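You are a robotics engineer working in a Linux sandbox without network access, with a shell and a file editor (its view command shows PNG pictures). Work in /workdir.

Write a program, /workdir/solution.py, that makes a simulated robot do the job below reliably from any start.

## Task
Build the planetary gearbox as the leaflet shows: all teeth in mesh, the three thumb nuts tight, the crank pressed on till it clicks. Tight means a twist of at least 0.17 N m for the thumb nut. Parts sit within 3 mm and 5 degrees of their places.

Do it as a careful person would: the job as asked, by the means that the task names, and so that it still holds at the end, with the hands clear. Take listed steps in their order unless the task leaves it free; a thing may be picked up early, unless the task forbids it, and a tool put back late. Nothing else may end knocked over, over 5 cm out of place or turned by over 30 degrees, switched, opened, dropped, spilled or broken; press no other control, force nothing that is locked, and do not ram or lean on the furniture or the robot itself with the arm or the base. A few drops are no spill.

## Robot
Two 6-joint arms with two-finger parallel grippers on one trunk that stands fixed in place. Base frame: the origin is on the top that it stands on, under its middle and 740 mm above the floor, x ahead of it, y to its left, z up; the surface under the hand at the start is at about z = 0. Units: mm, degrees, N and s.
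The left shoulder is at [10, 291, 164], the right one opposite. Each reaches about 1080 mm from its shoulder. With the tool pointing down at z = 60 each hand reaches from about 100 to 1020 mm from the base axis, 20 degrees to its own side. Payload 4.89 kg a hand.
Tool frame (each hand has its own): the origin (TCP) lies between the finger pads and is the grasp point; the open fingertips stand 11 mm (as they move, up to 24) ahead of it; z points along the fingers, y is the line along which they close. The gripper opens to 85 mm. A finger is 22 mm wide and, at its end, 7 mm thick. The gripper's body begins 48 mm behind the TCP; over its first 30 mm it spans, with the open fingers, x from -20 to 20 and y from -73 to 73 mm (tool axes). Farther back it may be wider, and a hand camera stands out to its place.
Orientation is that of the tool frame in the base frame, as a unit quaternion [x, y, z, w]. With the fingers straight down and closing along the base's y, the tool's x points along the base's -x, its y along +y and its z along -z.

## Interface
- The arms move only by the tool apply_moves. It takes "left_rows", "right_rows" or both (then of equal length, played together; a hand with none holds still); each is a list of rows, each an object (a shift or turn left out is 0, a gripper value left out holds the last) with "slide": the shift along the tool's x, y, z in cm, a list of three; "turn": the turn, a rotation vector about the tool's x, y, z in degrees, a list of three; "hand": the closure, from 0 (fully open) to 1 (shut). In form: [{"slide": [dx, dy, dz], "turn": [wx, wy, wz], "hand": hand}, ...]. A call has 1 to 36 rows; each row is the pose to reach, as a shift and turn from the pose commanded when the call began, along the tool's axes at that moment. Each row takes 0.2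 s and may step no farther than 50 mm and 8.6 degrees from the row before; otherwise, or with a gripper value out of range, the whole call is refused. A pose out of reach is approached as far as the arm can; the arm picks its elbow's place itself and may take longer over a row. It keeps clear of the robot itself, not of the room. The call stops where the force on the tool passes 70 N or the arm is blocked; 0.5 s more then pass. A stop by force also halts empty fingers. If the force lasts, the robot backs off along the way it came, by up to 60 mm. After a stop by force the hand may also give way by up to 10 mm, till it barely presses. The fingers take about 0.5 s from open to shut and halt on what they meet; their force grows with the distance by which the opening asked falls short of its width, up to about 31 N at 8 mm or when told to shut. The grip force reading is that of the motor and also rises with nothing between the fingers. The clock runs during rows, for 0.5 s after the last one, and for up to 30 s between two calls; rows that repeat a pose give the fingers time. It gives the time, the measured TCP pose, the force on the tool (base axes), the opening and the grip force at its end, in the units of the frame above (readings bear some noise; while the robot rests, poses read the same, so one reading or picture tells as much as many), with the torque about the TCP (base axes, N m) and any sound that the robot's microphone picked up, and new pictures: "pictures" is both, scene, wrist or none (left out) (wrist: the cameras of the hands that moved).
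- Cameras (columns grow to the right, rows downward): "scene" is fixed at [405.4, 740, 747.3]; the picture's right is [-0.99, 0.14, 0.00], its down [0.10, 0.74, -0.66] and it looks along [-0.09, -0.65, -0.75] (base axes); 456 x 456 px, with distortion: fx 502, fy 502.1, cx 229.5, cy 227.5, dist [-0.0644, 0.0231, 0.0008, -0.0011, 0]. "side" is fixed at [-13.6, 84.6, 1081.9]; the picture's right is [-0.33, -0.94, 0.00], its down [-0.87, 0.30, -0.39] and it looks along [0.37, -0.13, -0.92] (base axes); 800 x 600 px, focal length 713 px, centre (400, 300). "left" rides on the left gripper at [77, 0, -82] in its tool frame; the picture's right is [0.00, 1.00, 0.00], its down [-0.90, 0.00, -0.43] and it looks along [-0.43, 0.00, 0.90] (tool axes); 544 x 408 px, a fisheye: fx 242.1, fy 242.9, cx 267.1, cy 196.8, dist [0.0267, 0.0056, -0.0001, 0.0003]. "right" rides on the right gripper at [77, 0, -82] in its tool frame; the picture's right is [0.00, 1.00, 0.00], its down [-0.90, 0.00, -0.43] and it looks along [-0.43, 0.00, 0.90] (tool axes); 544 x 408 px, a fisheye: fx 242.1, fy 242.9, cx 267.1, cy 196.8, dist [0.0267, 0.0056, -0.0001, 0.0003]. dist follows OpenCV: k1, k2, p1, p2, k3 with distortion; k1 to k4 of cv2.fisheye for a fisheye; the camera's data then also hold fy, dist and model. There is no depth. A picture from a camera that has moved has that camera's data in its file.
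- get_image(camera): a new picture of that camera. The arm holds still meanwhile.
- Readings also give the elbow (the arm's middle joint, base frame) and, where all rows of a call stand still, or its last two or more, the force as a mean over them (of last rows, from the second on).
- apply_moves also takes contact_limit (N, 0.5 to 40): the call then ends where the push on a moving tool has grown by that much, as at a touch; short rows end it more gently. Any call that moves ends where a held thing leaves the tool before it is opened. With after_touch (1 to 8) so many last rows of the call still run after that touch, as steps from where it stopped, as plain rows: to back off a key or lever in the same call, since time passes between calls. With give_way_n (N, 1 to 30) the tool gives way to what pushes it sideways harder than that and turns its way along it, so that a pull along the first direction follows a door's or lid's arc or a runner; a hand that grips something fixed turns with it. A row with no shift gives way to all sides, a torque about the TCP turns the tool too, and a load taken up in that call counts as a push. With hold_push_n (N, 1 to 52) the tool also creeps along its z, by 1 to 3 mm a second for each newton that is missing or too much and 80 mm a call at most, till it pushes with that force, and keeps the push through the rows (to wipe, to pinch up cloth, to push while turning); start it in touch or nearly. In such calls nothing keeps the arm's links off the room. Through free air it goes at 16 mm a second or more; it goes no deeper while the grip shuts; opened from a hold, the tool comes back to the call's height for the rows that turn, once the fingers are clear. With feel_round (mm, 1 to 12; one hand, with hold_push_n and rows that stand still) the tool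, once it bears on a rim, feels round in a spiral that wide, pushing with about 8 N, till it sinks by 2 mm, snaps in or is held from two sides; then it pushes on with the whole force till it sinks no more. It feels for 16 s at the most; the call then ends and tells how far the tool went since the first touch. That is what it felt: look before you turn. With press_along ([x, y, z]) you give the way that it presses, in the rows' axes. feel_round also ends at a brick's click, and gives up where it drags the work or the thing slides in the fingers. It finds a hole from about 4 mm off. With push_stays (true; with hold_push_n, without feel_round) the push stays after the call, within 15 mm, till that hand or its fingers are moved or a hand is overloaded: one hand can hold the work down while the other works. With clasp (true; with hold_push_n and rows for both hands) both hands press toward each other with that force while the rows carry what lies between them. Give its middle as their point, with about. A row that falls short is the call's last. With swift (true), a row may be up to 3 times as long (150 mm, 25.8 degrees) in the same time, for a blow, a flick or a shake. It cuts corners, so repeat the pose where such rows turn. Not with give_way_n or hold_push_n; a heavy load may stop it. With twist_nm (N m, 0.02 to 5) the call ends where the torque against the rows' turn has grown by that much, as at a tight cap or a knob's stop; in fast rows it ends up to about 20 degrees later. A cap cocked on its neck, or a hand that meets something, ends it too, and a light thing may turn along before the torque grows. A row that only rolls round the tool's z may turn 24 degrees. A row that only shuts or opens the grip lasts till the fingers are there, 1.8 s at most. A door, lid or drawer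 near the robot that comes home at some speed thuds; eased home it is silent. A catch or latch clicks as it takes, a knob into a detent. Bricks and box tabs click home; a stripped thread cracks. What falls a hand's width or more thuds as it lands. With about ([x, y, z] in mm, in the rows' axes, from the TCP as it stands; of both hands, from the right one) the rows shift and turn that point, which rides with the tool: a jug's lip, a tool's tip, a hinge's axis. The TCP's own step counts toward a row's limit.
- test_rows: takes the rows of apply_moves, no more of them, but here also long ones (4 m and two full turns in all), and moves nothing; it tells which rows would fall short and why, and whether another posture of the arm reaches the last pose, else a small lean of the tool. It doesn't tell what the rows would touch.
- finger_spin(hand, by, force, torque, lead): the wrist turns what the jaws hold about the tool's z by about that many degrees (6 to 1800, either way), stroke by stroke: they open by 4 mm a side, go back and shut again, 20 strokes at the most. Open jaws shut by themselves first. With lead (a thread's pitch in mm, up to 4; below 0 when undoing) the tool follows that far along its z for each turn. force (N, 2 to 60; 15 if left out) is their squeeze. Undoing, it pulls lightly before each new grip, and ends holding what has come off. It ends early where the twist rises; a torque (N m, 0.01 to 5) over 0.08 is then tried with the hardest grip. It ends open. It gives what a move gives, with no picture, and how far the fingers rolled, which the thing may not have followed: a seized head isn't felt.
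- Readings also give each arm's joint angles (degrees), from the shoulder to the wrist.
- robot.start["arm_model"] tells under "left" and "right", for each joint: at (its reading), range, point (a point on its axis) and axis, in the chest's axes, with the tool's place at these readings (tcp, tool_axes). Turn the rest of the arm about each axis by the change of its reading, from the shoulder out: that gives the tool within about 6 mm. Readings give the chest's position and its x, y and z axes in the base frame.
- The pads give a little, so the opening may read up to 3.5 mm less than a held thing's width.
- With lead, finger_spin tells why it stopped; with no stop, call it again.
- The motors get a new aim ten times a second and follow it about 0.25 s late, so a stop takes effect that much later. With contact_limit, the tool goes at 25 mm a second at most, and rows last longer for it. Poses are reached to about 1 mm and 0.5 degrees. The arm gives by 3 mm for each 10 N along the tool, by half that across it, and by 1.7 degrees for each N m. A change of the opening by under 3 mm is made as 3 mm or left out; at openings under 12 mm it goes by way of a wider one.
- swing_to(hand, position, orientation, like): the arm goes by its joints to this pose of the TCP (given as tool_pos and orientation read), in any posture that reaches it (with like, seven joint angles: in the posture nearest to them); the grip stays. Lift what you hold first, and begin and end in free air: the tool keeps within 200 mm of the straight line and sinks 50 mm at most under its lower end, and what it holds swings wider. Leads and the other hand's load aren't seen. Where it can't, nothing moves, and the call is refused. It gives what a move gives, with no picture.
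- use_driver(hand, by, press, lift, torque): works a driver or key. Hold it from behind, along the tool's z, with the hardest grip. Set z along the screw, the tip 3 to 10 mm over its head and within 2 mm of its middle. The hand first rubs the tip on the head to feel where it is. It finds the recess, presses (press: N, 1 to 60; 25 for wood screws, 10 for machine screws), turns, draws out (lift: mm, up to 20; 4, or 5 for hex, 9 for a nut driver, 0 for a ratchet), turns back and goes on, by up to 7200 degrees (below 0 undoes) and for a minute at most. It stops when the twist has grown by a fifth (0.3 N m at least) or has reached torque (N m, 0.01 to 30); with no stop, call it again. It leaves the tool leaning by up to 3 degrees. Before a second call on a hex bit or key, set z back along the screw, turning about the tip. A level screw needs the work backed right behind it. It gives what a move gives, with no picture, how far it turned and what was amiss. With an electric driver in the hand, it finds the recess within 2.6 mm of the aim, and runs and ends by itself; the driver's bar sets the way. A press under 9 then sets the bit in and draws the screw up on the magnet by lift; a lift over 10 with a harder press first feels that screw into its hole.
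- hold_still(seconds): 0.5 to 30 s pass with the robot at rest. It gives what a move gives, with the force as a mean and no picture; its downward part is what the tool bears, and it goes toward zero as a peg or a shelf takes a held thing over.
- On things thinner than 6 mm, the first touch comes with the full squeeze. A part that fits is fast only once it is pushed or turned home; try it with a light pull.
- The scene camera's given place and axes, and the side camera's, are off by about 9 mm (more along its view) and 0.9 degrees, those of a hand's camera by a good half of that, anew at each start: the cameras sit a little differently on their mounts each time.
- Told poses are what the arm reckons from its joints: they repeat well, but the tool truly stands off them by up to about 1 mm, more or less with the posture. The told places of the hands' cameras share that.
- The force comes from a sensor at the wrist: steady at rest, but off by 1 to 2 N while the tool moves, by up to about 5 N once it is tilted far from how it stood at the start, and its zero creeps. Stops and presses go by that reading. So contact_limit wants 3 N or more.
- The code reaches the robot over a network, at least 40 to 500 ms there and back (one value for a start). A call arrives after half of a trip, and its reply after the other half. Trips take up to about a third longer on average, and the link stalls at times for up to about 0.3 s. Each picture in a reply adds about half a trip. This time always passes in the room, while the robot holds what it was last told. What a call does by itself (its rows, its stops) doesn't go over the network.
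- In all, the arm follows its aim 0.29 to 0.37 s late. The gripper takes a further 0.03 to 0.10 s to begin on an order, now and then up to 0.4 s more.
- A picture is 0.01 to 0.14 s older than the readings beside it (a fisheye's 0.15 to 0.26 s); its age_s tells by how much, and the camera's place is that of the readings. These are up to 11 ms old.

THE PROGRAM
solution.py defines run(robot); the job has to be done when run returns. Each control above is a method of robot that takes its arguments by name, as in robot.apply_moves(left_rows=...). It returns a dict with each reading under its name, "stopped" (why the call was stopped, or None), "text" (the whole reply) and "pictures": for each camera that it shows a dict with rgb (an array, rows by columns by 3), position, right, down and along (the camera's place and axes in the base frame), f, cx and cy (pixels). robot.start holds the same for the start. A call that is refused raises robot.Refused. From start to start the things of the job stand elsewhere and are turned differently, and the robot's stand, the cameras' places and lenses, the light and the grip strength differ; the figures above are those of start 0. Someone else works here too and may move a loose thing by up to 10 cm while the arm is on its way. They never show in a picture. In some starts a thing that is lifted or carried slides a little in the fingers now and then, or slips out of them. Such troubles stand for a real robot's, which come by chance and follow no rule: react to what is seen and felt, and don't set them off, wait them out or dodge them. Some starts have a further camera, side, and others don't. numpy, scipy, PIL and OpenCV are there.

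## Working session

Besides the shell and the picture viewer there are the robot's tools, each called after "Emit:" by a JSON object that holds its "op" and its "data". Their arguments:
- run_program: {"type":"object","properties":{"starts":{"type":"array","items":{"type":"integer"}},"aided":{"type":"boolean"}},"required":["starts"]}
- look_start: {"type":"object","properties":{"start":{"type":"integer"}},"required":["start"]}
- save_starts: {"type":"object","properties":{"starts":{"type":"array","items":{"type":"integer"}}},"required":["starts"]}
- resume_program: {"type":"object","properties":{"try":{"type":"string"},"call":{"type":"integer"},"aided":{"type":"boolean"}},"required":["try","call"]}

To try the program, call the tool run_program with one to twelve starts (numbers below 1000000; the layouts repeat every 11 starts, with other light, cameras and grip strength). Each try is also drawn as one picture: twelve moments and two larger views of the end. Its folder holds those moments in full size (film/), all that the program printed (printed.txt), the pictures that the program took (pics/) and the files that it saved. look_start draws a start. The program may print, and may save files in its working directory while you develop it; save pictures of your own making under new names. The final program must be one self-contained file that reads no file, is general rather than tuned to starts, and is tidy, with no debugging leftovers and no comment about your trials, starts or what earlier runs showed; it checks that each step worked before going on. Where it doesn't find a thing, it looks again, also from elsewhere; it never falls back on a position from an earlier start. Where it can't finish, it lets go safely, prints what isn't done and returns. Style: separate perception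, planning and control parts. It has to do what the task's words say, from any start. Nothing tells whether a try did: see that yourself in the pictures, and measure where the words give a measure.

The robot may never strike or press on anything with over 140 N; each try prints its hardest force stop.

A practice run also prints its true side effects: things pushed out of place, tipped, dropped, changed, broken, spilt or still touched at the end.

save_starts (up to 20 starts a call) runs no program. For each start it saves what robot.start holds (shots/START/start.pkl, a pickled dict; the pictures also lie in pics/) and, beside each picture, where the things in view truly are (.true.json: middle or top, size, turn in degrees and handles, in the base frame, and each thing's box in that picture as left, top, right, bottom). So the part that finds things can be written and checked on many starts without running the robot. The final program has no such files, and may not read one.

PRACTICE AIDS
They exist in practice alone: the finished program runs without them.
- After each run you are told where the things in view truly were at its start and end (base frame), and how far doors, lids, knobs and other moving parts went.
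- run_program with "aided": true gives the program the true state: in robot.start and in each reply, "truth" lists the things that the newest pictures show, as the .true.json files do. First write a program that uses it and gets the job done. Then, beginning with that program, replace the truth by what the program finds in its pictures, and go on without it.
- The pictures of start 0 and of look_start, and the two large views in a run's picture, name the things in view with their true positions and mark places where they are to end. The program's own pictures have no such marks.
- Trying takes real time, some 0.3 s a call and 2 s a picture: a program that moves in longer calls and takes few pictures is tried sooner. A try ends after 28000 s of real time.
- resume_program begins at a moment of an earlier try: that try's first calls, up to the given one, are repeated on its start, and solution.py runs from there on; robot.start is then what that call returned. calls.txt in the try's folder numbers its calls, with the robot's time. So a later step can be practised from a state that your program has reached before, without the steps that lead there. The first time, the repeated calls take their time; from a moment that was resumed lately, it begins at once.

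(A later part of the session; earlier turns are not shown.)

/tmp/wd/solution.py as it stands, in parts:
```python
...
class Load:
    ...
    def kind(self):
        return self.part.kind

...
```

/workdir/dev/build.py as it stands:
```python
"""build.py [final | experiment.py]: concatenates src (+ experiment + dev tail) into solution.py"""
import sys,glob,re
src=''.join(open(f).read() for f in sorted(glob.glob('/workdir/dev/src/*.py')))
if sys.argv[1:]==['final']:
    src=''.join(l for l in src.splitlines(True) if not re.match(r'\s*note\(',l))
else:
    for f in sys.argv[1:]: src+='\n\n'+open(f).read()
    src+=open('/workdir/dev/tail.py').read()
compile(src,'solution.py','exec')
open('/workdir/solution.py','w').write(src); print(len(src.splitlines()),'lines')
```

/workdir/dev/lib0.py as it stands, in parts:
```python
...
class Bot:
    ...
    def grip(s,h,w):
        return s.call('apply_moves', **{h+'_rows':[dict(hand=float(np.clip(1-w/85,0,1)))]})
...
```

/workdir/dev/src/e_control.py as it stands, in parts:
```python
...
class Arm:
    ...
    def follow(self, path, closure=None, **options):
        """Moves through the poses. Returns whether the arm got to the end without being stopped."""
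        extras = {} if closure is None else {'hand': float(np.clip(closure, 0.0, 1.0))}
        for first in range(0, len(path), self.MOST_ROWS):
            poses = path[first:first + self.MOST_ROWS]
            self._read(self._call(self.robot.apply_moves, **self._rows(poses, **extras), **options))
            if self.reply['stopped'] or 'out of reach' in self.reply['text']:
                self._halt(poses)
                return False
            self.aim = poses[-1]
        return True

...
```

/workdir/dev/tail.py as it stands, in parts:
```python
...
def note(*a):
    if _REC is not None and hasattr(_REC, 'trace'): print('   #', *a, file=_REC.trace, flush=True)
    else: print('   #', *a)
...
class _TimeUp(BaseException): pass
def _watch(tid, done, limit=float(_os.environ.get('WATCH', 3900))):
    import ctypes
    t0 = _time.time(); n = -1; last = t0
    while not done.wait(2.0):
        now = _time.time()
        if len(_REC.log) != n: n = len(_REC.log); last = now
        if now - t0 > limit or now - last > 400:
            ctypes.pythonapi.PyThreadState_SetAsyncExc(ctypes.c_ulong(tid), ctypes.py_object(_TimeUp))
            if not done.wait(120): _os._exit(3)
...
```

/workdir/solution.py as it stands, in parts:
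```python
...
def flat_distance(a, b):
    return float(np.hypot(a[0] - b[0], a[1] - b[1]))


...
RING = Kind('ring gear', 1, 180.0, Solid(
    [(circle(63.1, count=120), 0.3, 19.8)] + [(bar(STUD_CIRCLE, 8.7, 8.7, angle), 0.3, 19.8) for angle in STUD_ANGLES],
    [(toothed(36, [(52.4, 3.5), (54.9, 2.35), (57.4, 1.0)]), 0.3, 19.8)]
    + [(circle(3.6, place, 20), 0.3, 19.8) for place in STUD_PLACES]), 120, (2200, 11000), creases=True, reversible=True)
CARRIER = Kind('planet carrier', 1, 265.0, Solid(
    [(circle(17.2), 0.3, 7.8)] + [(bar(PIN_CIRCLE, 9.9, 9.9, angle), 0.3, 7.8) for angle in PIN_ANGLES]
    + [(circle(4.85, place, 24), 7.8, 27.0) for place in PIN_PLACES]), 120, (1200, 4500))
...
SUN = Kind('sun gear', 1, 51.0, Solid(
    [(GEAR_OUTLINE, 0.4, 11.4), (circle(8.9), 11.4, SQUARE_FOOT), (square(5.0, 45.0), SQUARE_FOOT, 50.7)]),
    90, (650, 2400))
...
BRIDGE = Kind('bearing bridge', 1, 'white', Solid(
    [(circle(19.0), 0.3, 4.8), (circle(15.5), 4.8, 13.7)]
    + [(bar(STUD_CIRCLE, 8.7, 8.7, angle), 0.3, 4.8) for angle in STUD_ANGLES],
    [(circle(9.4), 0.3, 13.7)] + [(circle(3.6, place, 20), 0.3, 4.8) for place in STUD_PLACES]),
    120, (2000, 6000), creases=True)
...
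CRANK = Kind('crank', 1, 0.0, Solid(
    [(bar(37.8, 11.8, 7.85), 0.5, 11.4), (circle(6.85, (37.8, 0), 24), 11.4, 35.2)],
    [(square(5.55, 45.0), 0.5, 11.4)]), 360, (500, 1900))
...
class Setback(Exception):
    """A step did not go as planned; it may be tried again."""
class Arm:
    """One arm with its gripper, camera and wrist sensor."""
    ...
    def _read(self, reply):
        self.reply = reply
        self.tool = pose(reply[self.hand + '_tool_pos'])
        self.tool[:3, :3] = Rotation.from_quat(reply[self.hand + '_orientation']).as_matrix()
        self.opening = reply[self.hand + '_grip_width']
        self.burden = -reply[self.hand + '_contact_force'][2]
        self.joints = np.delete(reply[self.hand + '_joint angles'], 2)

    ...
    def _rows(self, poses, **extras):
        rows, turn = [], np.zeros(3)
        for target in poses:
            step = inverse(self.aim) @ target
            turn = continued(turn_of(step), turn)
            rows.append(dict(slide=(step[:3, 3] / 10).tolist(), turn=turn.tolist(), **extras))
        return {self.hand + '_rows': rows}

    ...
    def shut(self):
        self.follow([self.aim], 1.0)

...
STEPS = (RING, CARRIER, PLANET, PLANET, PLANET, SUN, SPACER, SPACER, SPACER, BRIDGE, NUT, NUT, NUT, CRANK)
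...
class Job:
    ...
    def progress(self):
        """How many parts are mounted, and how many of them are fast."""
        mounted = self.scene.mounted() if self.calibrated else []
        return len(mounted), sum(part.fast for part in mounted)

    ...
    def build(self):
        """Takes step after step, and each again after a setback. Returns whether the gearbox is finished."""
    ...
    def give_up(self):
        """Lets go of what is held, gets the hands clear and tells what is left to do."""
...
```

Emit:
{"op": "run_program", "data": {"starts": [121,122,123,124,125,126,127,128,129,130,131]}}

```text
start 121: the program ran to its end; ended at 1638 s after 588 calls; force stops 0; side effects: none; picture: runs/023_start121/film.png
truly, at the start (base frame, mm): gearbox base middle [270.0, -40.0, 29.0], turned -129.0 degrees; ring gear middle [228.0, 211.0, 10.0], turned -87.0 degrees; planet carrier middle [278.0, 391.0, 14.0], turned 121.0 degrees; planet gear middle [364.0, 120.0, 12.0], turned 125.0 degrees; planet gear middle [458.0, -52.0, 12.0], turned 120.0 degrees; planet gear middle [425.0, 222.0, 12.0], turned -76.0 degrees; sun gear middle [483.0, 331.0, 26.0], turned 122.0 degrees; spacer middle [277.0, -308.0, 8.0], turned -152.0 degrees; spacer middle [439.0, -453.0, 8.0], turned -97.0 degrees; spacer middle [230.0, -285.0, 8.0], turned -114.0 degrees; bearing bridge middle [374.0, -323.0, 7.0], turned 96.0 degrees; thumb nut middle [457.0, 53.0, 7.0], turned 112.0 degrees; thumb nut middle [235.0, -406.0, 7.0], turned 118.0 degrees; thumb nut middle [453.0, -155.0, 7.0], turned -26.0 degrees; crank middle [197.0, -214.0, 10.0], turned -153.0 degrees; gearbox leaflet middle [624.0, -52.0, 133.0], turned -86.0 degrees
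truly, at the end (base frame, mm): gearbox base middle [272.0, -42.0, 29.0], turned -130.0 degrees; ring gear middle [278.0, -46.0, 20.0], turned -130.0 degrees; planet carrier middle [281.0, -39.0, 24.0], turned 108.0 degrees; planet gear middle [307.0, -30.0, 30.0], turned 143.0 degrees; planet gear middle [265.0, -77.0, 30.0], turned 114.0 degrees; planet gear middle [245.0, -18.0, 30.0], turned -68.0 degrees; sun gear middle [272.0, -42.0, 44.0], turned 118.0 degrees; spacer middle [208.0, -65.0, 37.0], turned -126.0 degrees; spacer middle [284.0, 26.0, 37.0], turned -102.0 degrees; spacer middle [325.0, -86.0, 37.0], turned -86.0 degrees; bearing bridge middle [256.0, -48.0, 52.0], turned 110.0 degrees; thumb nut middle [284.0, 26.0, 56.0], turned 78.0 degrees; thumb nut middle [207.0, -66.0, 56.0], turned -147.0 degrees; thumb nut middle [325.0, -86.0, 56.0], turned -25.0 degrees; crank middle [280.0, -57.0, 78.0], turned -62.0 degrees
The gearbox is built.
calls 588 real 1722 cpu 212

start 122: the program ran to its end; ended at 1567 s after 625 calls; force stops 0; side effects: none; picture: runs/023_start122/film.png
truly, at the start (base frame, mm): gearbox base middle [297.0, 93.0, 29.0], turned -81.0 degrees; ring gear middle [318.0, 296.0, 10.0], turned -87.0 degrees; planet carrier middle [259.0, 439.0, 14.0], turned -177.0 degrees; planet gear middle [443.0, 202.0, 12.0], turned -74.0 degrees; planet gear middle [397.0, 573.0, 12.0], turned -151.0 degrees; planet gear middle [474.0, 449.0, 12.0], turned -26.0 degrees; sun gear middle [97.0, 139.0, 26.0], turned -119.0 degrees; spacer middle [168.0, 9.0, 8.0], turned -35.0 degrees; spacer middle [193.0, -33.0, 8.0], turned -40.0 degrees; spacer middle [205.0, -280.0, 8.0], turned -159.0 degrees;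 bearing bridge middle [395.0, -122.0, 7.0], turned 23.0 degrees; thumb nut middle [241.0, -171.0, 7.0], turned 52.0 degrees; thumb nut middle [349.0, -310.0, 7.0], turned -73.0 degrees; thumb nut middle [464.0, 138.0, 7.0], turned -150.0 degrees; crank middle [380.0, -391.0, 10.0], turned 157.0 degrees; gearbox leaflet middle [634.0, 70.0, 133.0], turned -90.0 degrees
truly, at the end (base frame, mm): gearbox base middle [295.0, 99.0, 29.0], turned -88.0 degrees; ring gear middle [302.0, 99.0, 20.0], turned -88.0 degrees; planet carrier middle [300.0, 107.0, 24.0], turned 152.0 degrees; planet gear middle [312.0, 131.0, 30.0], turned -87.0 degrees; planet gear middle [260.0, 98.0, 30.0], turned -146.0 degrees; planet gear middle [315.0, 68.0, 30.0], turned -27.0 degrees; sun gear middle [295.0, 99.0, 44.0], turned -136.0 degrees; spacer middle [263.0, 38.0, 37.0], turned -45.0 degrees; spacer middle [259.0, 157.0, 37.0], turned -49.0 degrees; spacer middle [364.0, 101.0, 37.0], turned -170.0 degrees; bearing bridge middle [286.0, 113.0, 52.0], turned 32.0 degrees; thumb nut middle [263.0, 38.0, 56.0], turned 12.0 degrees; thumb nut middle [259.0, 158.0, 56.0], turned 55.0 degrees; thumb nut middle [364.0, 102.0, 56.0], turned 168.0 degrees; crank middle [308.0, 87.0, 78.0], turned -42.0 degrees
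Setback: the ring gear has slid in the fingers.
Setback: a part slipped out of the right hand.
The gearbox is built.
calls 625 real 1751 cpu 193

start 123: the program ran to its end; ended at 1478 s after 566 calls; force stops 0; side effects: none; picture: runs/023_start123/film.png
truly, at the start (base frame, mm): gearbox base middle [286.0, 29.0, 29.0], turned 96.0 degrees; ring gear middle [229.0, 219.0, 10.0], turned 94.0 degrees; planet carrier middle [395.0, 258.0, 14.0], turned 64.0 degrees; planet gear middle [239.0, 347.0, 12.0], turned -83.0 degrees; planet gear middle [382.0, -108.0, 12.0], turned -96.0 degrees; planet gear middle [87.0, 159.0, 12.0], turned 147.0 degrees; sun gear middle [360.0, 459.0, 26.0], turned -45.0 degrees; spacer middle [334.0, -128.0, 8.0], turned 94.0 degrees; spacer middle [432.0, 37.0, 8.0], turned 136.0 degrees; spacer middle [228.0, -397.0, 8.0], turned -13.0 degrees; bearing bridge middle [306.0, -238.0, 7.0], turned 89.0 degrees; thumb nut middle [123.0, -194.0, 7.0], turned -144.0 degrees; thumb nut middle [441.0, 136.0, 7.0], turned -61.0 degrees; thumb nut middle [152.0, 16.0, 7.0], turned -47.0 degrees; crank middle [452.0, -340.0, 10.0], turned -29.0 degrees; gearbox leaflet middle [594.0, -2.0, 133.0], turned -90.0 degrees
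truly, at the end (base frame, mm): gearbox base middle [283.0, 30.0, 29.0], turned 93.0 degrees; ring gear middle [276.0, 29.0, 20.0], turned 93.0 degrees; planet carrier middle [292.0, 30.0, 24.0], turned 91.0 degrees; planet gear middle [319.0, 31.0, 30.0], turned -84.0 degrees; planet gear middle [266.0, -1.0, 30.0], turned -83.0 degrees; planet gear middle [264.0, 61.0, 30.0], turned 156.0 degrees; sun gear middle [283.0, 30.0, 44.0], turned -48.0 degrees; spacer middle [215.0, 27.0, 37.0], turned 92.0 degrees; spacer middle [321.0, -28.0, 37.0], turned 130.0 degrees; spacer middle [315.0, 92.0, 37.0], turned 13.0 degrees; bearing bridge middle [265.0, 28.0, 52.0], turned 93.0 degrees; thumb nut middle [321.0, -28.0, 56.0], turned -90.0 degrees; thumb nut middle [314.0, 92.0, 56.0], turned -93.0 degrees; thumb nut middle [214.0, 26.0, 56.0], turned 40.0 degrees; crank middle [270.0, 19.0, 78.0], turned -138.0 degrees
The gearbox is built.
calls 566 real 1745 cpu 189

start 124: the program ran to its end; ended at 1452 s after 575 calls; force stops 0; side effects: none; picture: runs/023_start124/film.png
truly, at the start (base frame, mm): gearbox base middle [315.0, -33.0, 29.0], turned -89.0 degrees; ring gear middle [137.0, 168.0, 10.0], turned 164.0 degrees; planet carrier middle [222.0, 475.0, 14.0], turned 86.0 degrees; planet gear middle [406.0, 149.0, 12.0], turned 2.0 degrees; planet gear middle [451.0, 79.0, 12.0], turned 80.0 degrees; planet gear middle [322.0, 253.0, 12.0], turned 174.0 degrees; sun gear middle [245.0, 322.0, 26.0], turned -156.0 degrees; spacer middle [473.0, -400.0, 8.0], turned -125.0 degrees; spacer middle [187.0, -13.0, 8.0], turned 15.0 degrees; spacer middle [464.0, -102.0, 8.0], turned -171.0 degrees; bearing bridge middle [380.0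, -289.0, 7.0], turned -4.0 degrees; thumb nut middle [237.0, -280.0, 7.0], turned -30.0 degrees; thumb nut middle [104.0, -214.0, 7.0], turned -133.0 degrees; thumb nut middle [176.0, -157.0, 7.0], turned 162.0 degrees; crank middle [259.0, -421.0, 10.0], turned 150.0 degrees; gearbox leaflet middle [614.0, -36.0, 133.0], turned -90.0 degrees
truly, at the end (base frame, mm): gearbox base middle [316.0, -35.0, 29.0], turned -90.0 degrees; ring gear middle [312.0, -40.0, 20.0], turned 150.0 degrees; planet carrier middle [320.0, -42.0, 24.0], turned 30.0 degrees; planet gear middle [280.0, -34.0, 30.0], turned 0.0 degrees; planet gear middle [334.0, -3.0, 30.0], turned 90.0 degrees; planet gear middle [334.0, -65.0, 30.0], turned -180.0 degrees; sun gear middle [316.0, -34.0, 44.0], turned -166.0 degrees; spacer middle [281.0, -94.0, 37.0], turned -130.0 degrees; spacer middle [282.0, 26.0, 37.0], turned 14.0 degrees; spacer middle [385.0, -35.0, 37.0], turned -167.0 degrees; bearing bridge middle [307.0, -19.0, 52.0], turned 30.0 degrees; thumb nut middle [385.0, -35.0, 56.0], turned 57.0 degrees; thumb nut middle [282.0, 25.0, 56.0], turned -82.0 degrees; thumb nut middle [281.0, -94.0, 56.0], turned 159.0 degrees; crank middle [332.0, -30.0, 78.0], turned 14.0 degrees
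Setback: the thumb nut is not where it was.
The gearbox is built.
calls 575 real 1680 cpu 211

start 125: the program ran to its end; ended at 1853 s after 667 calls; force stops 0; side effects: none; picture: runs/023_start125/film.png
truly, at the start (base frame, mm): gearbox base middle [207.0, -31.0, 29.0], turned 177.0 degrees; ring gear middle [94.0, 180.0, 10.0], turned -42.0 degrees; planet carrier middle [182.0, 520.0, 14.0], turned -103.0 degrees; planet gear middle [375.0, -86.0, 12.0], turned 158.0 degrees; planet gear middle [385.0, 118.0, 12.0], turned -60.0 degrees; planet gear middle [490.0, 498.0, 12.0], turned -35.0 degrees; sun gear middle [200.0, 382.0, 26.0], turned -93.0 degrees; spacer middle [400.0, -28.0, 8.0], turned -3.0 degrees; spacer middle [421.0, -190.0, 8.0], turned -180.0 degrees; spacer middle [366.0, -253.0, 8.0], turned -128.0 degrees; bearing bridge middle [343.0, -357.0, 7.0], turned -92.0 degrees; thumb nut middle [216.0, -334.0, 7.0], turned 98.0 degrees; thumb nut middle [302.0, -154.0, 7.0], turned 158.0 degrees; thumb nut middle [195.0, -268.0, 7.0], turned -162.0 degrees; crank middle [294.0, -237.0, 10.0], turned -93.0 degrees; gearbox leaflet middle [571.0, 73.0, 133.0], turned -93.0 degrees
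truly, at the end (base frame, mm): gearbox base middle [205.0, -31.0, 29.0], turned 175.0 degrees; ring gear middle [212.0, -29.0, 20.0], turned -65.0 degrees; planet carrier middle [197.0, -35.0, 24.0], turned -64.0 degrees; planet gear middle [236.0, -51.0, 30.0], turned 143.0 degrees; planet gear middle [208.0, 4.0, 30.0], turned -67.0 degrees; planet gear middle [174.0, -47.0, 30.0], turned -36.0 degrees; sun gear middle [206.0, -31.0, 44.0], turned -74.0 degrees; spacer middle [268.0, -2.0, 37.0], turned -6.0 degrees; spacer middle [200.0, -99.0, 37.0], turned 176.0 degrees; spacer middle [149.0, 8.0, 37.0], turned -132.0 degrees; bearing bridge middle [222.0, -24.0, 52.0], turned -65.0 degrees; thumb nut middle [149.0, 8.0, 56.0], turned -14.0 degrees; thumb nut middle [199.0, -100.0, 56.0], turned -173.0 degrees; thumb nut middle [268.0, -2.0, 56.0], turned -96.0 degrees; crank middle [222.0, -26.0, 78.0], turned 17.0 degrees
Setback: the ring gear has slid in the fingers.
The gearbox is built.
calls 667 real 1825 cpu 236

start 126: the program ran to its end; ended at 1409 s after 570 calls; force stops 0; side effects: none; picture: runs/023_start126/film.png
truly, at the start (base frame, mm): gearbox base middle [386.0, -71.0, 29.0], turned 122.0 degrees; ring gear middle [351.0, 331.0, 10.0], turned -91.0 degrees; planet carrier middle [103.0, 177.0, 14.0], turned -132.0 degrees; planet gear middle [464.0, 391.0, 12.0], turned 165.0 degrees; planet gear middle [468.0, 205.0, 12.0], turned -173.0 degrees; planet gear middle [221.0, 463.0, 12.0], turned 58.0 degrees; sun gear middle [411.0, 134.0, 26.0], turned -35.0 degrees; spacer middle [195.0, -263.0, 8.0], turned 12.0 degrees; spacer middle [249.0, 222.0, 8.0], turned 19.0 degrees; spacer middle [250.0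, -191.0, 8.0], turned -93.0 degrees; bearing bridge middle [404.0, -318.0, 7.0], turned -79.0 degrees; thumb nut middle [227.0, -55.0, 7.0], turned -50.0 degrees; thumb nut middle [160.0, -28.0, 7.0], turned -167.0 degrees; thumb nut middle [234.0, 113.0, 7.0], turned 171.0 degrees; crank middle [140.0, -207.0, 10.0], turned 28.0 degrees; gearbox leaflet middle [634.0, 70.0, 133.0], turned -90.0 degrees
truly, at the end (base frame, mm): gearbox base middle [384.0, -80.0, 29.0], turned 121.0 degrees; ring gear middle [390.0, -83.0, 20.0], turned -118.0 degrees; planet carrier middle [377.0, -76.0, 24.0], turned -119.0 degrees; planet gear middle [353.0, -63.0, 30.0], turned 152.0 degrees; planet gear middle [415.0, -62.0, 30.0], turned -177.0 degrees; planet gear middle [385.0, -116.0, 30.0], turned 63.0 degrees; sun gear middle [384.0, -81.0, 44.0], turned -44.0 degrees; spacer middle [445.0, -113.0, 37.0], turned 9.0 degrees; spacer middle [383.0, -12.0, 37.0], turned 19.0 degrees; spacer middle [325.0, -116.0, 37.0], turned -94.0 degrees; bearing bridge middle [399.0, -89.0, 52.0], turned -119.0 degrees; thumb nut middle [325.0, -116.0, 56.0], turned 10.0 degrees; thumb nut middle [383.0, -11.0, 56.0], turned 159.0 degrees; thumb nut middle [444.0, -114.0, 56.0], turned 133.0 degrees; crank middle [396.0, -68.0, 78.0], turned 47.0 degrees
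The gearbox is built.
calls 570 real 1748 cpu 183

start 127: the program ran to its end; ended at 1614 s after 559 calls; force stops 0; side effects: none; picture: runs/023_start127/film.png
truly, at the start (base frame, mm): gearbox base middle [276.0, 0.0, 29.0], turned -79.0 degrees; ring gear middle [329.0, 190.0, 10.0], turned -91.0 degrees; planet carrier middle [543.0, 327.0, 14.0], turned -92.0 degrees; planet gear middle [447.0, 141.0, 12.0], turned 99.0 degrees; planet gear middle [490.0, 408.0, 12.0], turned 177.0 degrees; planet gear middle [206.0, 167.0, 12.0], turned 3.0 degrees; sun gear middle [139.0, 118.0, 26.0], turned 171.0 degrees; spacer middle [429.0, -234.0, 8.0], turned -4.0 degrees; spacer middle [244.0, -127.0, 8.0], turned 141.0 degrees; spacer middle [120.0, -139.0, 8.0], turned -7.0 degrees; bearing bridge middle [381.0, -357.0, 7.0], turned -72.0 degrees; thumb nut middle [313.0, -169.0, 7.0], turned -113.0 degrees; thumb nut middle [449.0, -45.0, 7.0], turned -118.0 degrees; thumb nut middle [401.0, -140.0, 7.0], turned 125.0 degrees; crank middle [245.0, -285.0, 10.0], turned -121.0 degrees; gearbox leaflet middle [616.0, 10.0, 133.0], turned -83.0 degrees
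truly, at the end (base frame, mm): gearbox base middle [276.0, 2.0, 29.0], turned -85.0 degrees; ring gear middle [283.0, 3.0, 20.0], turned -85.0 degrees; planet carrier middle [267.0, 1.0, 24.0], turned -84.0 degrees; planet gear middle [297.0, -27.0, 30.0], turned 95.0 degrees; planet gear middle [241.0, -1.0, 30.0], turned 154.0 degrees; planet gear middle [291.0, 35.0, 30.0], turned 4.0 degrees; sun gear middle [276.0, 2.0, 44.0], turned 171.0 degrees; spacer middle [345.0, 8.0, 37.0], turned -13.0 degrees; spacer middle [246.0, -61.0, 37.0], turned 134.0 degrees; spacer middle [237.0, 59.0, 37.0], turned -14.0 degrees; bearing bridge middle [293.0, 3.0, 52.0], turned -85.0 degrees; thumb nut middle [246.0, -60.0, 56.0], turned -126.0 degrees; thumb nut middle [345.0, 8.0, 56.0], turned -148.0 degrees; thumb nut middle [237.0, 59.0, 56.0], turned 163.0 degrees; crank middle [279.0, 19.0, 78.0], turned 81.0 degrees
Setback: the planet carrier is not where it was.
The gearbox is built.
calls 559 real 1709 cpu 181

start 128: the program ran to its end; ended at 1636 s after 680 calls; force stops 0; side effects: none; picture: runs/023_start128/film.png
truly, at the start (base frame, mm): gearbox base middle [225.0, -78.0, 29.0], turned 25.0 degrees; ring gear middle [372.0, 151.0, 10.0], turned -88.0 degrees; planet carrier middle [551.0, 256.0, 14.0], turned 153.0 degrees; planet gear middle [505.0, 367.0, 12.0], turned 150.0 degrees; planet gear middle [386.0, -117.0, 12.0], turned 95.0 degrees; planet gear middle [359.0, 294.0, 12.0], turned -78.0 degrees; sun gear middle [201.0, 250.0, 26.0], turned 30.0 degrees; spacer middle [348.0, -300.0, 8.0], turned 71.0 degrees; spacer middle [228.0, -330.0, 8.0], turned -178.0 degrees; spacer middle [220.0, -385.0, 8.0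], turned 20.0 degrees; bearing bridge middle [437.0, -422.0, 7.0], turned 123.0 degrees; thumb nut middle [438.0, -235.0, 7.0], turned 154.0 degrees; thumb nut middle [388.0, -36.0, 7.0], turned -105.0 degrees; thumb nut middle [292.0, -402.0, 7.0], turned 51.0 degrees; crank middle [178.0, -294.0, 10.0], turned 93.0 degrees; gearbox leaflet middle [640.0, -109.0, 133.0], turned -90.0 degrees
truly, at the end (base frame, mm): gearbox base middle [218.0, -74.0, 29.0], turned 21.0 degrees; ring gear middle [225.0, -75.0, 20.0], turned -99.0 degrees; planet carrier middle [224.0, -67.0, 24.0], turned 141.0 degrees; planet gear middle [183.0, -68.0, 30.0], turned 141.0 degrees; planet gear middle [231.0, -107.0, 30.0], turned 81.0 degrees; planet gear middle [241.0, -46.0, 30.0], turned -67.0 degrees; sun gear middle [219.0, -74.0, 44.0], turned 34.0 degrees; spacer middle [287.0, -85.0, 37.0], turned 67.0 degrees; spacer middle [175.0, -128.0, 37.0], turned -154.0 degrees; spacer middle [194.0, -9.0, 37.0], turned 44.0 degrees; bearing bridge middle [208.0, -87.0, 52.0], turned 141.0 degrees; thumb nut middle [175.0, -128.0, 56.0], turned -76.0 degrees; thumb nut middle [286.0, -84.0, 56.0], turned -91.0 degrees; thumb nut middle [193.0, -10.0, 56.0], turned -40.0 degrees; crank middle [233.0, -64.0, 78.0], turned 35.0 degrees
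Setback: a part slipped out of the left hand.
Setback: a part slipped out of the right hand.
Setback: the thumb nut has slid in the fingers.
The gearbox is built.
calls 680 real 1892 cpu 244

start 129: the program ran to its end; ended at 1664 s after 655 calls; force stops 0; side effects: none; picture: runs/023_start129/film.png
truly, at the start (base frame, mm): gearbox base middle [187.0, 119.0, 29.0], turned -88.0 degrees; ring gear middle [392.0, 294.0, 10.0], turned -75.0 degrees; planet carrier middle [205.0, 545.0, 14.0], turned 133.0 degrees; planet gear middle [439.0, 52.0, 12.0], turned 41.0 degrees; planet gear middle [449.0, 478.0, 12.0], turned -171.0 degrees; planet gear middle [326.0, 461.0, 12.0], turned 98.0 degrees; sun gear middle [260.0, 338.0, 26.0], turned -138.0 degrees; spacer middle [411.0, -87.0, 8.0], turned -14.0 degrees; spacer middle [302.0, 13.0, 8.0], turned 68.0 degrees; spacer middle [155.0, -38.0, 8.0], turned -28.0 degrees; bearing bridge middle [161.0, -145.0, 7.0], turned 91.0 degrees; thumb nut middle [379.0, -302.0, 7.0], turned -18.0 degrees; thumb nut middle [331.0, -192.0, 7.0], turned -106.0 degrees; thumb nut middle [305.0, -271.0, 7.0], turned 13.0 degrees; crank middle [351.0, -58.0, 10.0], turned 15.0 degrees; gearbox leaflet middle [629.0, 43.0, 133.0], turned -91.0 degrees
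truly, at the end (base frame, mm): gearbox base middle [184.0, 122.0, 29.0], turned -90.0 degrees; ring gear middle [190.0, 122.0, 20.0], turned -90.0 degrees; planet carrier middle [188.0, 130.0, 24.0], turned 153.0 degrees; planet gear middle [204.0, 92.0, 30.0], turned 23.0 degrees; planet gear middle [148.0, 120.0, 30.0], turned 173.0 degrees; planet gear middle [200.0, 154.0, 30.0], turned 84.0 degrees; sun gear middle [184.0, 122.0, 44.0], turned -123.0 degrees; spacer middle [150.0, 182.0, 37.0], turned -15.0 degrees; spacer middle [253.0, 122.0, 37.0], turned 68.0 degrees; spacer middle [150.0, 62.0, 37.0], turned -31.0 degrees; bearing bridge middle [175.0, 107.0, 52.0], turned 150.0 degrees; thumb nut middle [150.0, 182.0, 56.0], turned -49.0 degrees; thumb nut middle [149.0, 63.0, 56.0], turned -78.0 degrees; thumb nut middle [253.0, 122.0, 56.0], turned 38.0 degrees; crank middle [198.0, 112.0, 78.0], turned -34.0 degrees
Setback: the ring gear is not where it was.
Setback: the bearing bridge has slid in the fingers.
The gearbox is built.
calls 655 real 1883 cpu 201

start 130: the program ran to its end; ended at 1805 s after 609 calls; force stops 0; side effects: none; picture: runs/023_start130/film.png
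truly, at the start (base frame, mm): gearbox base middle [278.0, -46.0, 29.0], turned 165.0 degrees; ring gear middle [375.0, 218.0, 10.0], turned 84.0 degrees; planet carrier middle [72.0, 113.0, 14.0], turned -92.0 degrees; planet gear middle [560.0, 214.0, 12.0], turned 147.0 degrees; planet gear middle [452.0, 43.0, 12.0], turned -157.0 degrees; planet gear middle [468.0, 431.0, 12.0], turned 29.0 degrees; sun gear middle [213.0, 246.0, 26.0], turned -85.0 degrees; spacer middle [105.0, -118.0, 8.0], turned 13.0 degrees; spacer middle [226.0, -338.0, 8.0], turned 45.0 degrees; spacer middle [453.0, -147.0, 8.0], turned 0.0 degrees; bearing bridge middle [434.0, -409.0, 7.0], turned 178.0 degrees; thumb nut middle [177.0, -406.0, 7.0], turned -92.0 degrees; thumb nut middle [272.0, -190.0, 7.0], turned 95.0 degrees; thumb nut middle [220.0, -215.0, 7.0], turned -77.0 degrees; crank middle [306.0, -298.0, 10.0], turned -62.0 degrees; gearbox leaflet middle [611.0, -48.0, 133.0], turned -95.0 degrees
truly, at the end (base frame, mm): gearbox base middle [276.0, -48.0, 29.0], turned 162.0 degrees; ring gear middle [271.0, -43.0, 20.0], turned 42.0 degrees; planet carrier middle [267.0, -50.0, 24.0], turned -78.0 degrees; planet gear middle [300.0, -74.0, 30.0], turned 161.0 degrees; planet gear middle [287.0, -14.0, 30.0], turned -170.0 degrees; planet gear middle [241.0, -55.0, 30.0], turned 39.0 degrees; sun gear middle [275.0, -48.0, 44.0], turned -90.0 degrees; spacer middle [255.0, -114.0, 37.0], turned 10.0 degrees; spacer middle [229.0, 3.0, 37.0], turned 42.0 degrees; spacer middle [344.0, -34.0, 37.0], turned -3.0 degrees; bearing bridge middle [270.0, -65.0, 52.0], turned 162.0 degrees; thumb nut middle [343.0, -34.0, 56.0], turned -76.0 degrees; thumb nut middle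 [254.0, -114.0, 56.0], turned 155.0 degrees; thumb nut middle [229.0, 3.0, 56.0], turned -114.0 degrees; crank middle [292.0, -48.0, 78.0], turned 2.0 degrees
The gearbox is built.
calls 609 real 1846 cpu 216

start 131: the program ran to its end; ended at 1492 s after 597 calls; force stops 0; side effects: none; picture: runs/023_start131/film.png
truly, at the start (base frame, mm): gearbox base middle [245.0, -60.0, 29.0], turned 0.0 degrees; ring gear middle [181.0, 174.0, 10.0], turned 74.0 degrees; planet carrier middle [502.0, 414.0, 14.0], turned 119.0 degrees; planet gear middle [403.0, -90.0, 12.0], turned 169.0 degrees; planet gear middle [419.0, 136.0, 12.0], turned -122.0 degrees; planet gear middle [395.0, 330.0, 12.0], turned 26.0 degrees; sun gear middle [318.0, 319.0, 26.0], turned 125.0 degrees; spacer middle [404.0, 2.0, 8.0], turned -87.0 degrees; spacer middle [193.0, -356.0, 8.0], turned 127.0 degrees; spacer middle [281.0, -255.0, 8.0], turned -144.0 degrees; bearing bridge middle [421.0, -250.0, 7.0], turned -99.0 degrees; thumb nut middle [498.0, -130.0, 7.0], turned -134.0 degrees; thumb nut middle [244.0, -346.0, 7.0], turned 9.0 degrees; thumb nut middle [419.0, -366.0, 7.0], turned -13.0 degrees; crank middle [97.0, -283.0, 10.0], turned -48.0 degrees; gearbox leaflet middle [634.0, -30.0, 133.0], turned -90.0 degrees
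truly, at the end (base frame, mm): gearbox base middle [245.0, -62.0, 29.0], turned -1.0 degrees; ring gear middle [239.0, -66.0, 20.0], turned 120.0 degrees; planet carrier middle [252.0, -57.0, 24.0], turned 121.0 degrees; planet gear middle [275.0, -43.0, 30.0], turned 177.0 degrees; planet gear middle [213.0, -44.0, 30.0], turned -122.0 degrees; planet gear middle [245.0, -98.0, 30.0], turned 28.0 degrees; sun gear middle [244.0, -62.0, 44.0], turned 141.0 degrees; spacer middle [305.0, -97.0, 37.0], turned -87.0 degrees; spacer middle [245.0, 7.0, 37.0], turned 157.0 degrees; spacer middle [185.0, -96.0, 37.0], turned -144.0 degrees; bearing bridge middle [260.0, -70.0, 52.0], turned -120.0 degrees; thumb nut middle [304.0, -97.0, 56.0], turned -74.0 degrees; thumb nut middle [184.0, -96.0, 56.0], turned 102.0 degrees; thumb nut middle [245.0, 7.0, 56.0], turned -47.0 degrees; crank middle [255.0, -49.0, 78.0], turned 51.0 degrees
Setback: the spacer has slid in the fingers.
The gearbox is built.
calls 597 real 1715 cpu 190
```

```bash
cd /workdir; cp -r dev/src dev/src_v6; for f in runs/02[23]_start*/trace.txt; do grep -h -B3 "SETBACK a part slipped" $f | grep -v "test_rows" | grep "left the tool\|SETBACK" | sed -E "s/apply_moves //; s/M=\[[^]]*\]//" | cut -c1-200 | sed "s|^|${f:5:12} |"; done; for s in 124 127 129; do grep -B7 "SETBACK.*not where" runs/023_start$s/trace.txt | grep "#" | cut -c1-150; done
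```

```text
022_start110 103 {'left_rows': 10, 'contact_limit': 5.0} t=178.2 p=[309.5, 314.0, 60.0] F=[1.0, -0.5, 0.1]  w=0.0 g=28.3 STOP stopped in row 6 (left hand): the held thing left the tool; the commanded pose is now t
022_start110    # SETBACK a part slipped out of the left hand checkpoint 103 
022_start120 102 {'left_rows': 21} t=159.8 p=[520.5, 338.2, 113.0] F=[-0.4, 1.3, 0.8]  w=0.0 g=30.4 STOP stopped in row 5 (left hand): the held thing left the tool; the commanded pose is now the measured one 
022_start120    # SETBACK a part slipped out of the left hand checkpoint 102 
023_start122 437 {'right_rows': 6} t=932.7 p=[240.9, -171.4, 72.0] F=[0.4, 0.3, 0.0]  w=0.0 g=32.7 STOP stopped in row 5 (right hand): the held thing left the tool; the commanded pose is now the measured one 
023_start122    # SETBACK a part slipped out of the right hand checkpoint 437 
023_start128 170 {'left_rows': 21} t=286.1 p=[463.6, 148.9, 113.5] F=[0.5, -0.1, -0.1]  w=0.0 g=30.3 STOP stopped in row 9 (left hand): the held thing left the tool; the commanded pose is now the measured one 
023_start128    # SETBACK a part slipped out of the left hand checkpoint 170 
023_start128 444 {'right_rows': 12} t=948.6 p=[338.6, -133.1, 123.3] F=[0.2, 0.8, 0.1]  w=0.0 g=32.2 STOP stopped in row 6 (right hand): the held thing left the tool; the commanded pose is now the measured one 
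023_start128    # SETBACK a part slipped out of the right hand checkpoint 444 
   # top fit [ 237.02 -279.53    0.  ] yaw 1.30 tilt 0.00 0.99 135
   # plan thumb nut right False part [ 237.02 -279.53    0.  ] yaw 1.30 tilt 0.00 pick yaw 61 tilt 10 goal [ 239.98 -240.02    0.  ] yaw 1.30 tilt 0.0
   # both fit [ 237.02 -279.53   -0.06] yaw 1.34 tilt 0.00 0.51 135 close 0.0 0
   # SETBACK the thumb nut is not where it was checkpoint 379 
   # seated ring gear [ 0.02 -0.01 -0.29] 0.0 0.82 1180
   # ===== (1, 0) planet carrier checkpoint 90
   # plan planet carrier left True part [550.93 324.69   0.  ] yaw 28.20 tilt 0.00 pick yaw -62 tilt 0 goal [274.86  -0.35  10.  ] yaw 41.85 tilt 0.00
   # top fit [569.98 315.58   0.  ] yaw 35.00 tilt 0.00 0.0 0
   # SETBACK the planet carrier is not where it was checkpoint 93 
   # top fit [385.99 292.14  -0.  ] yaw 45.07 tilt 0.00 0.82 1369
   # plan ring gear left True part [385.99 292.14  -0.  ] yaw 45.07 tilt 0.00 pick yaw 0 tilt 0 goal [187.07 117.65  10.  ] yaw 31.78 tilt 0.00 tilt 0
   # both fit [385.96 292.11  -0.43] yaw 45.05 tilt 0.00 0.47 1395 close 0.03 34
   # SETBACK the ring gear is not where it was checkpoint 75 
```

```bash
cd /workdir && cat > dev/x/drop.py <<'EOF'
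def run(robot):
    """Practice only: lets parts fall while they are carried, to try the recovery."""
    rng = np.random.default_rng(int(abs(np.asarray(robot.start['pictures']['left']['rgb'], float).sum())))
    job = Job(robot)
    todo = {k for k in range(14) if rng.random() < DROP_SHARE.get(STEPS[k], 0.34)}
    print('drops at', sorted(todo))
    original = Arm.travel

    def travel(arm, path, opening=None):
        load = job.load
        if (load is not None and load.arm is arm and job.progress[0] in todo and len(path) > 4
                and flat_distance(path[-1][:3, 3], arm.aim[:3, 3]) > 50):
            todo.discard(job.progress[0])
            k = int(rng.integers(2, len(path) + 1)); k = min(k, 34)
            rows = arm._rows(path[:k])
            for row in rows[arm.hand + '_rows'][k - 2:]:
                row['hand'] = max(0.0, 1.0 - (load.grip.width + 25.0) / 85.0)
            arm._read(robot.apply_moves(**rows)); arm.aim = path[k - 1]
            arm.shut()
            where = (arm.tool @ load.pose)[:3, 3]
            print('DROP', job.progress, load.kind.name, where.round(), 'from gearbox', round(flat_distance(where, job.scene.base[:3, 3])))
            note('DROP', load.kind.name, where.round())
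            job.setbacks[job.progress] -= 1
            raise Setback('let fall')
        return original(arm, path, opening)
    Arm.travel = travel
    if job.build():
        print('The gearbox is built.')
    else:
        job.give_up()


DROP_SHARE = {RING: 0.5, CARRIER: 0.6, SUN: 0.6, BRIDGE: 0.6, CRANK: 0.7}
EOF
sed -i "s/'WATCH', 3900/'WATCH', 5000/" dev/tail.py; python dev/build.py dev/x/drop.py && python dev/off/names.py solution.py
```

```text
2436 lines
undefined set()
unused ['restore']
unknown attrs set()
```

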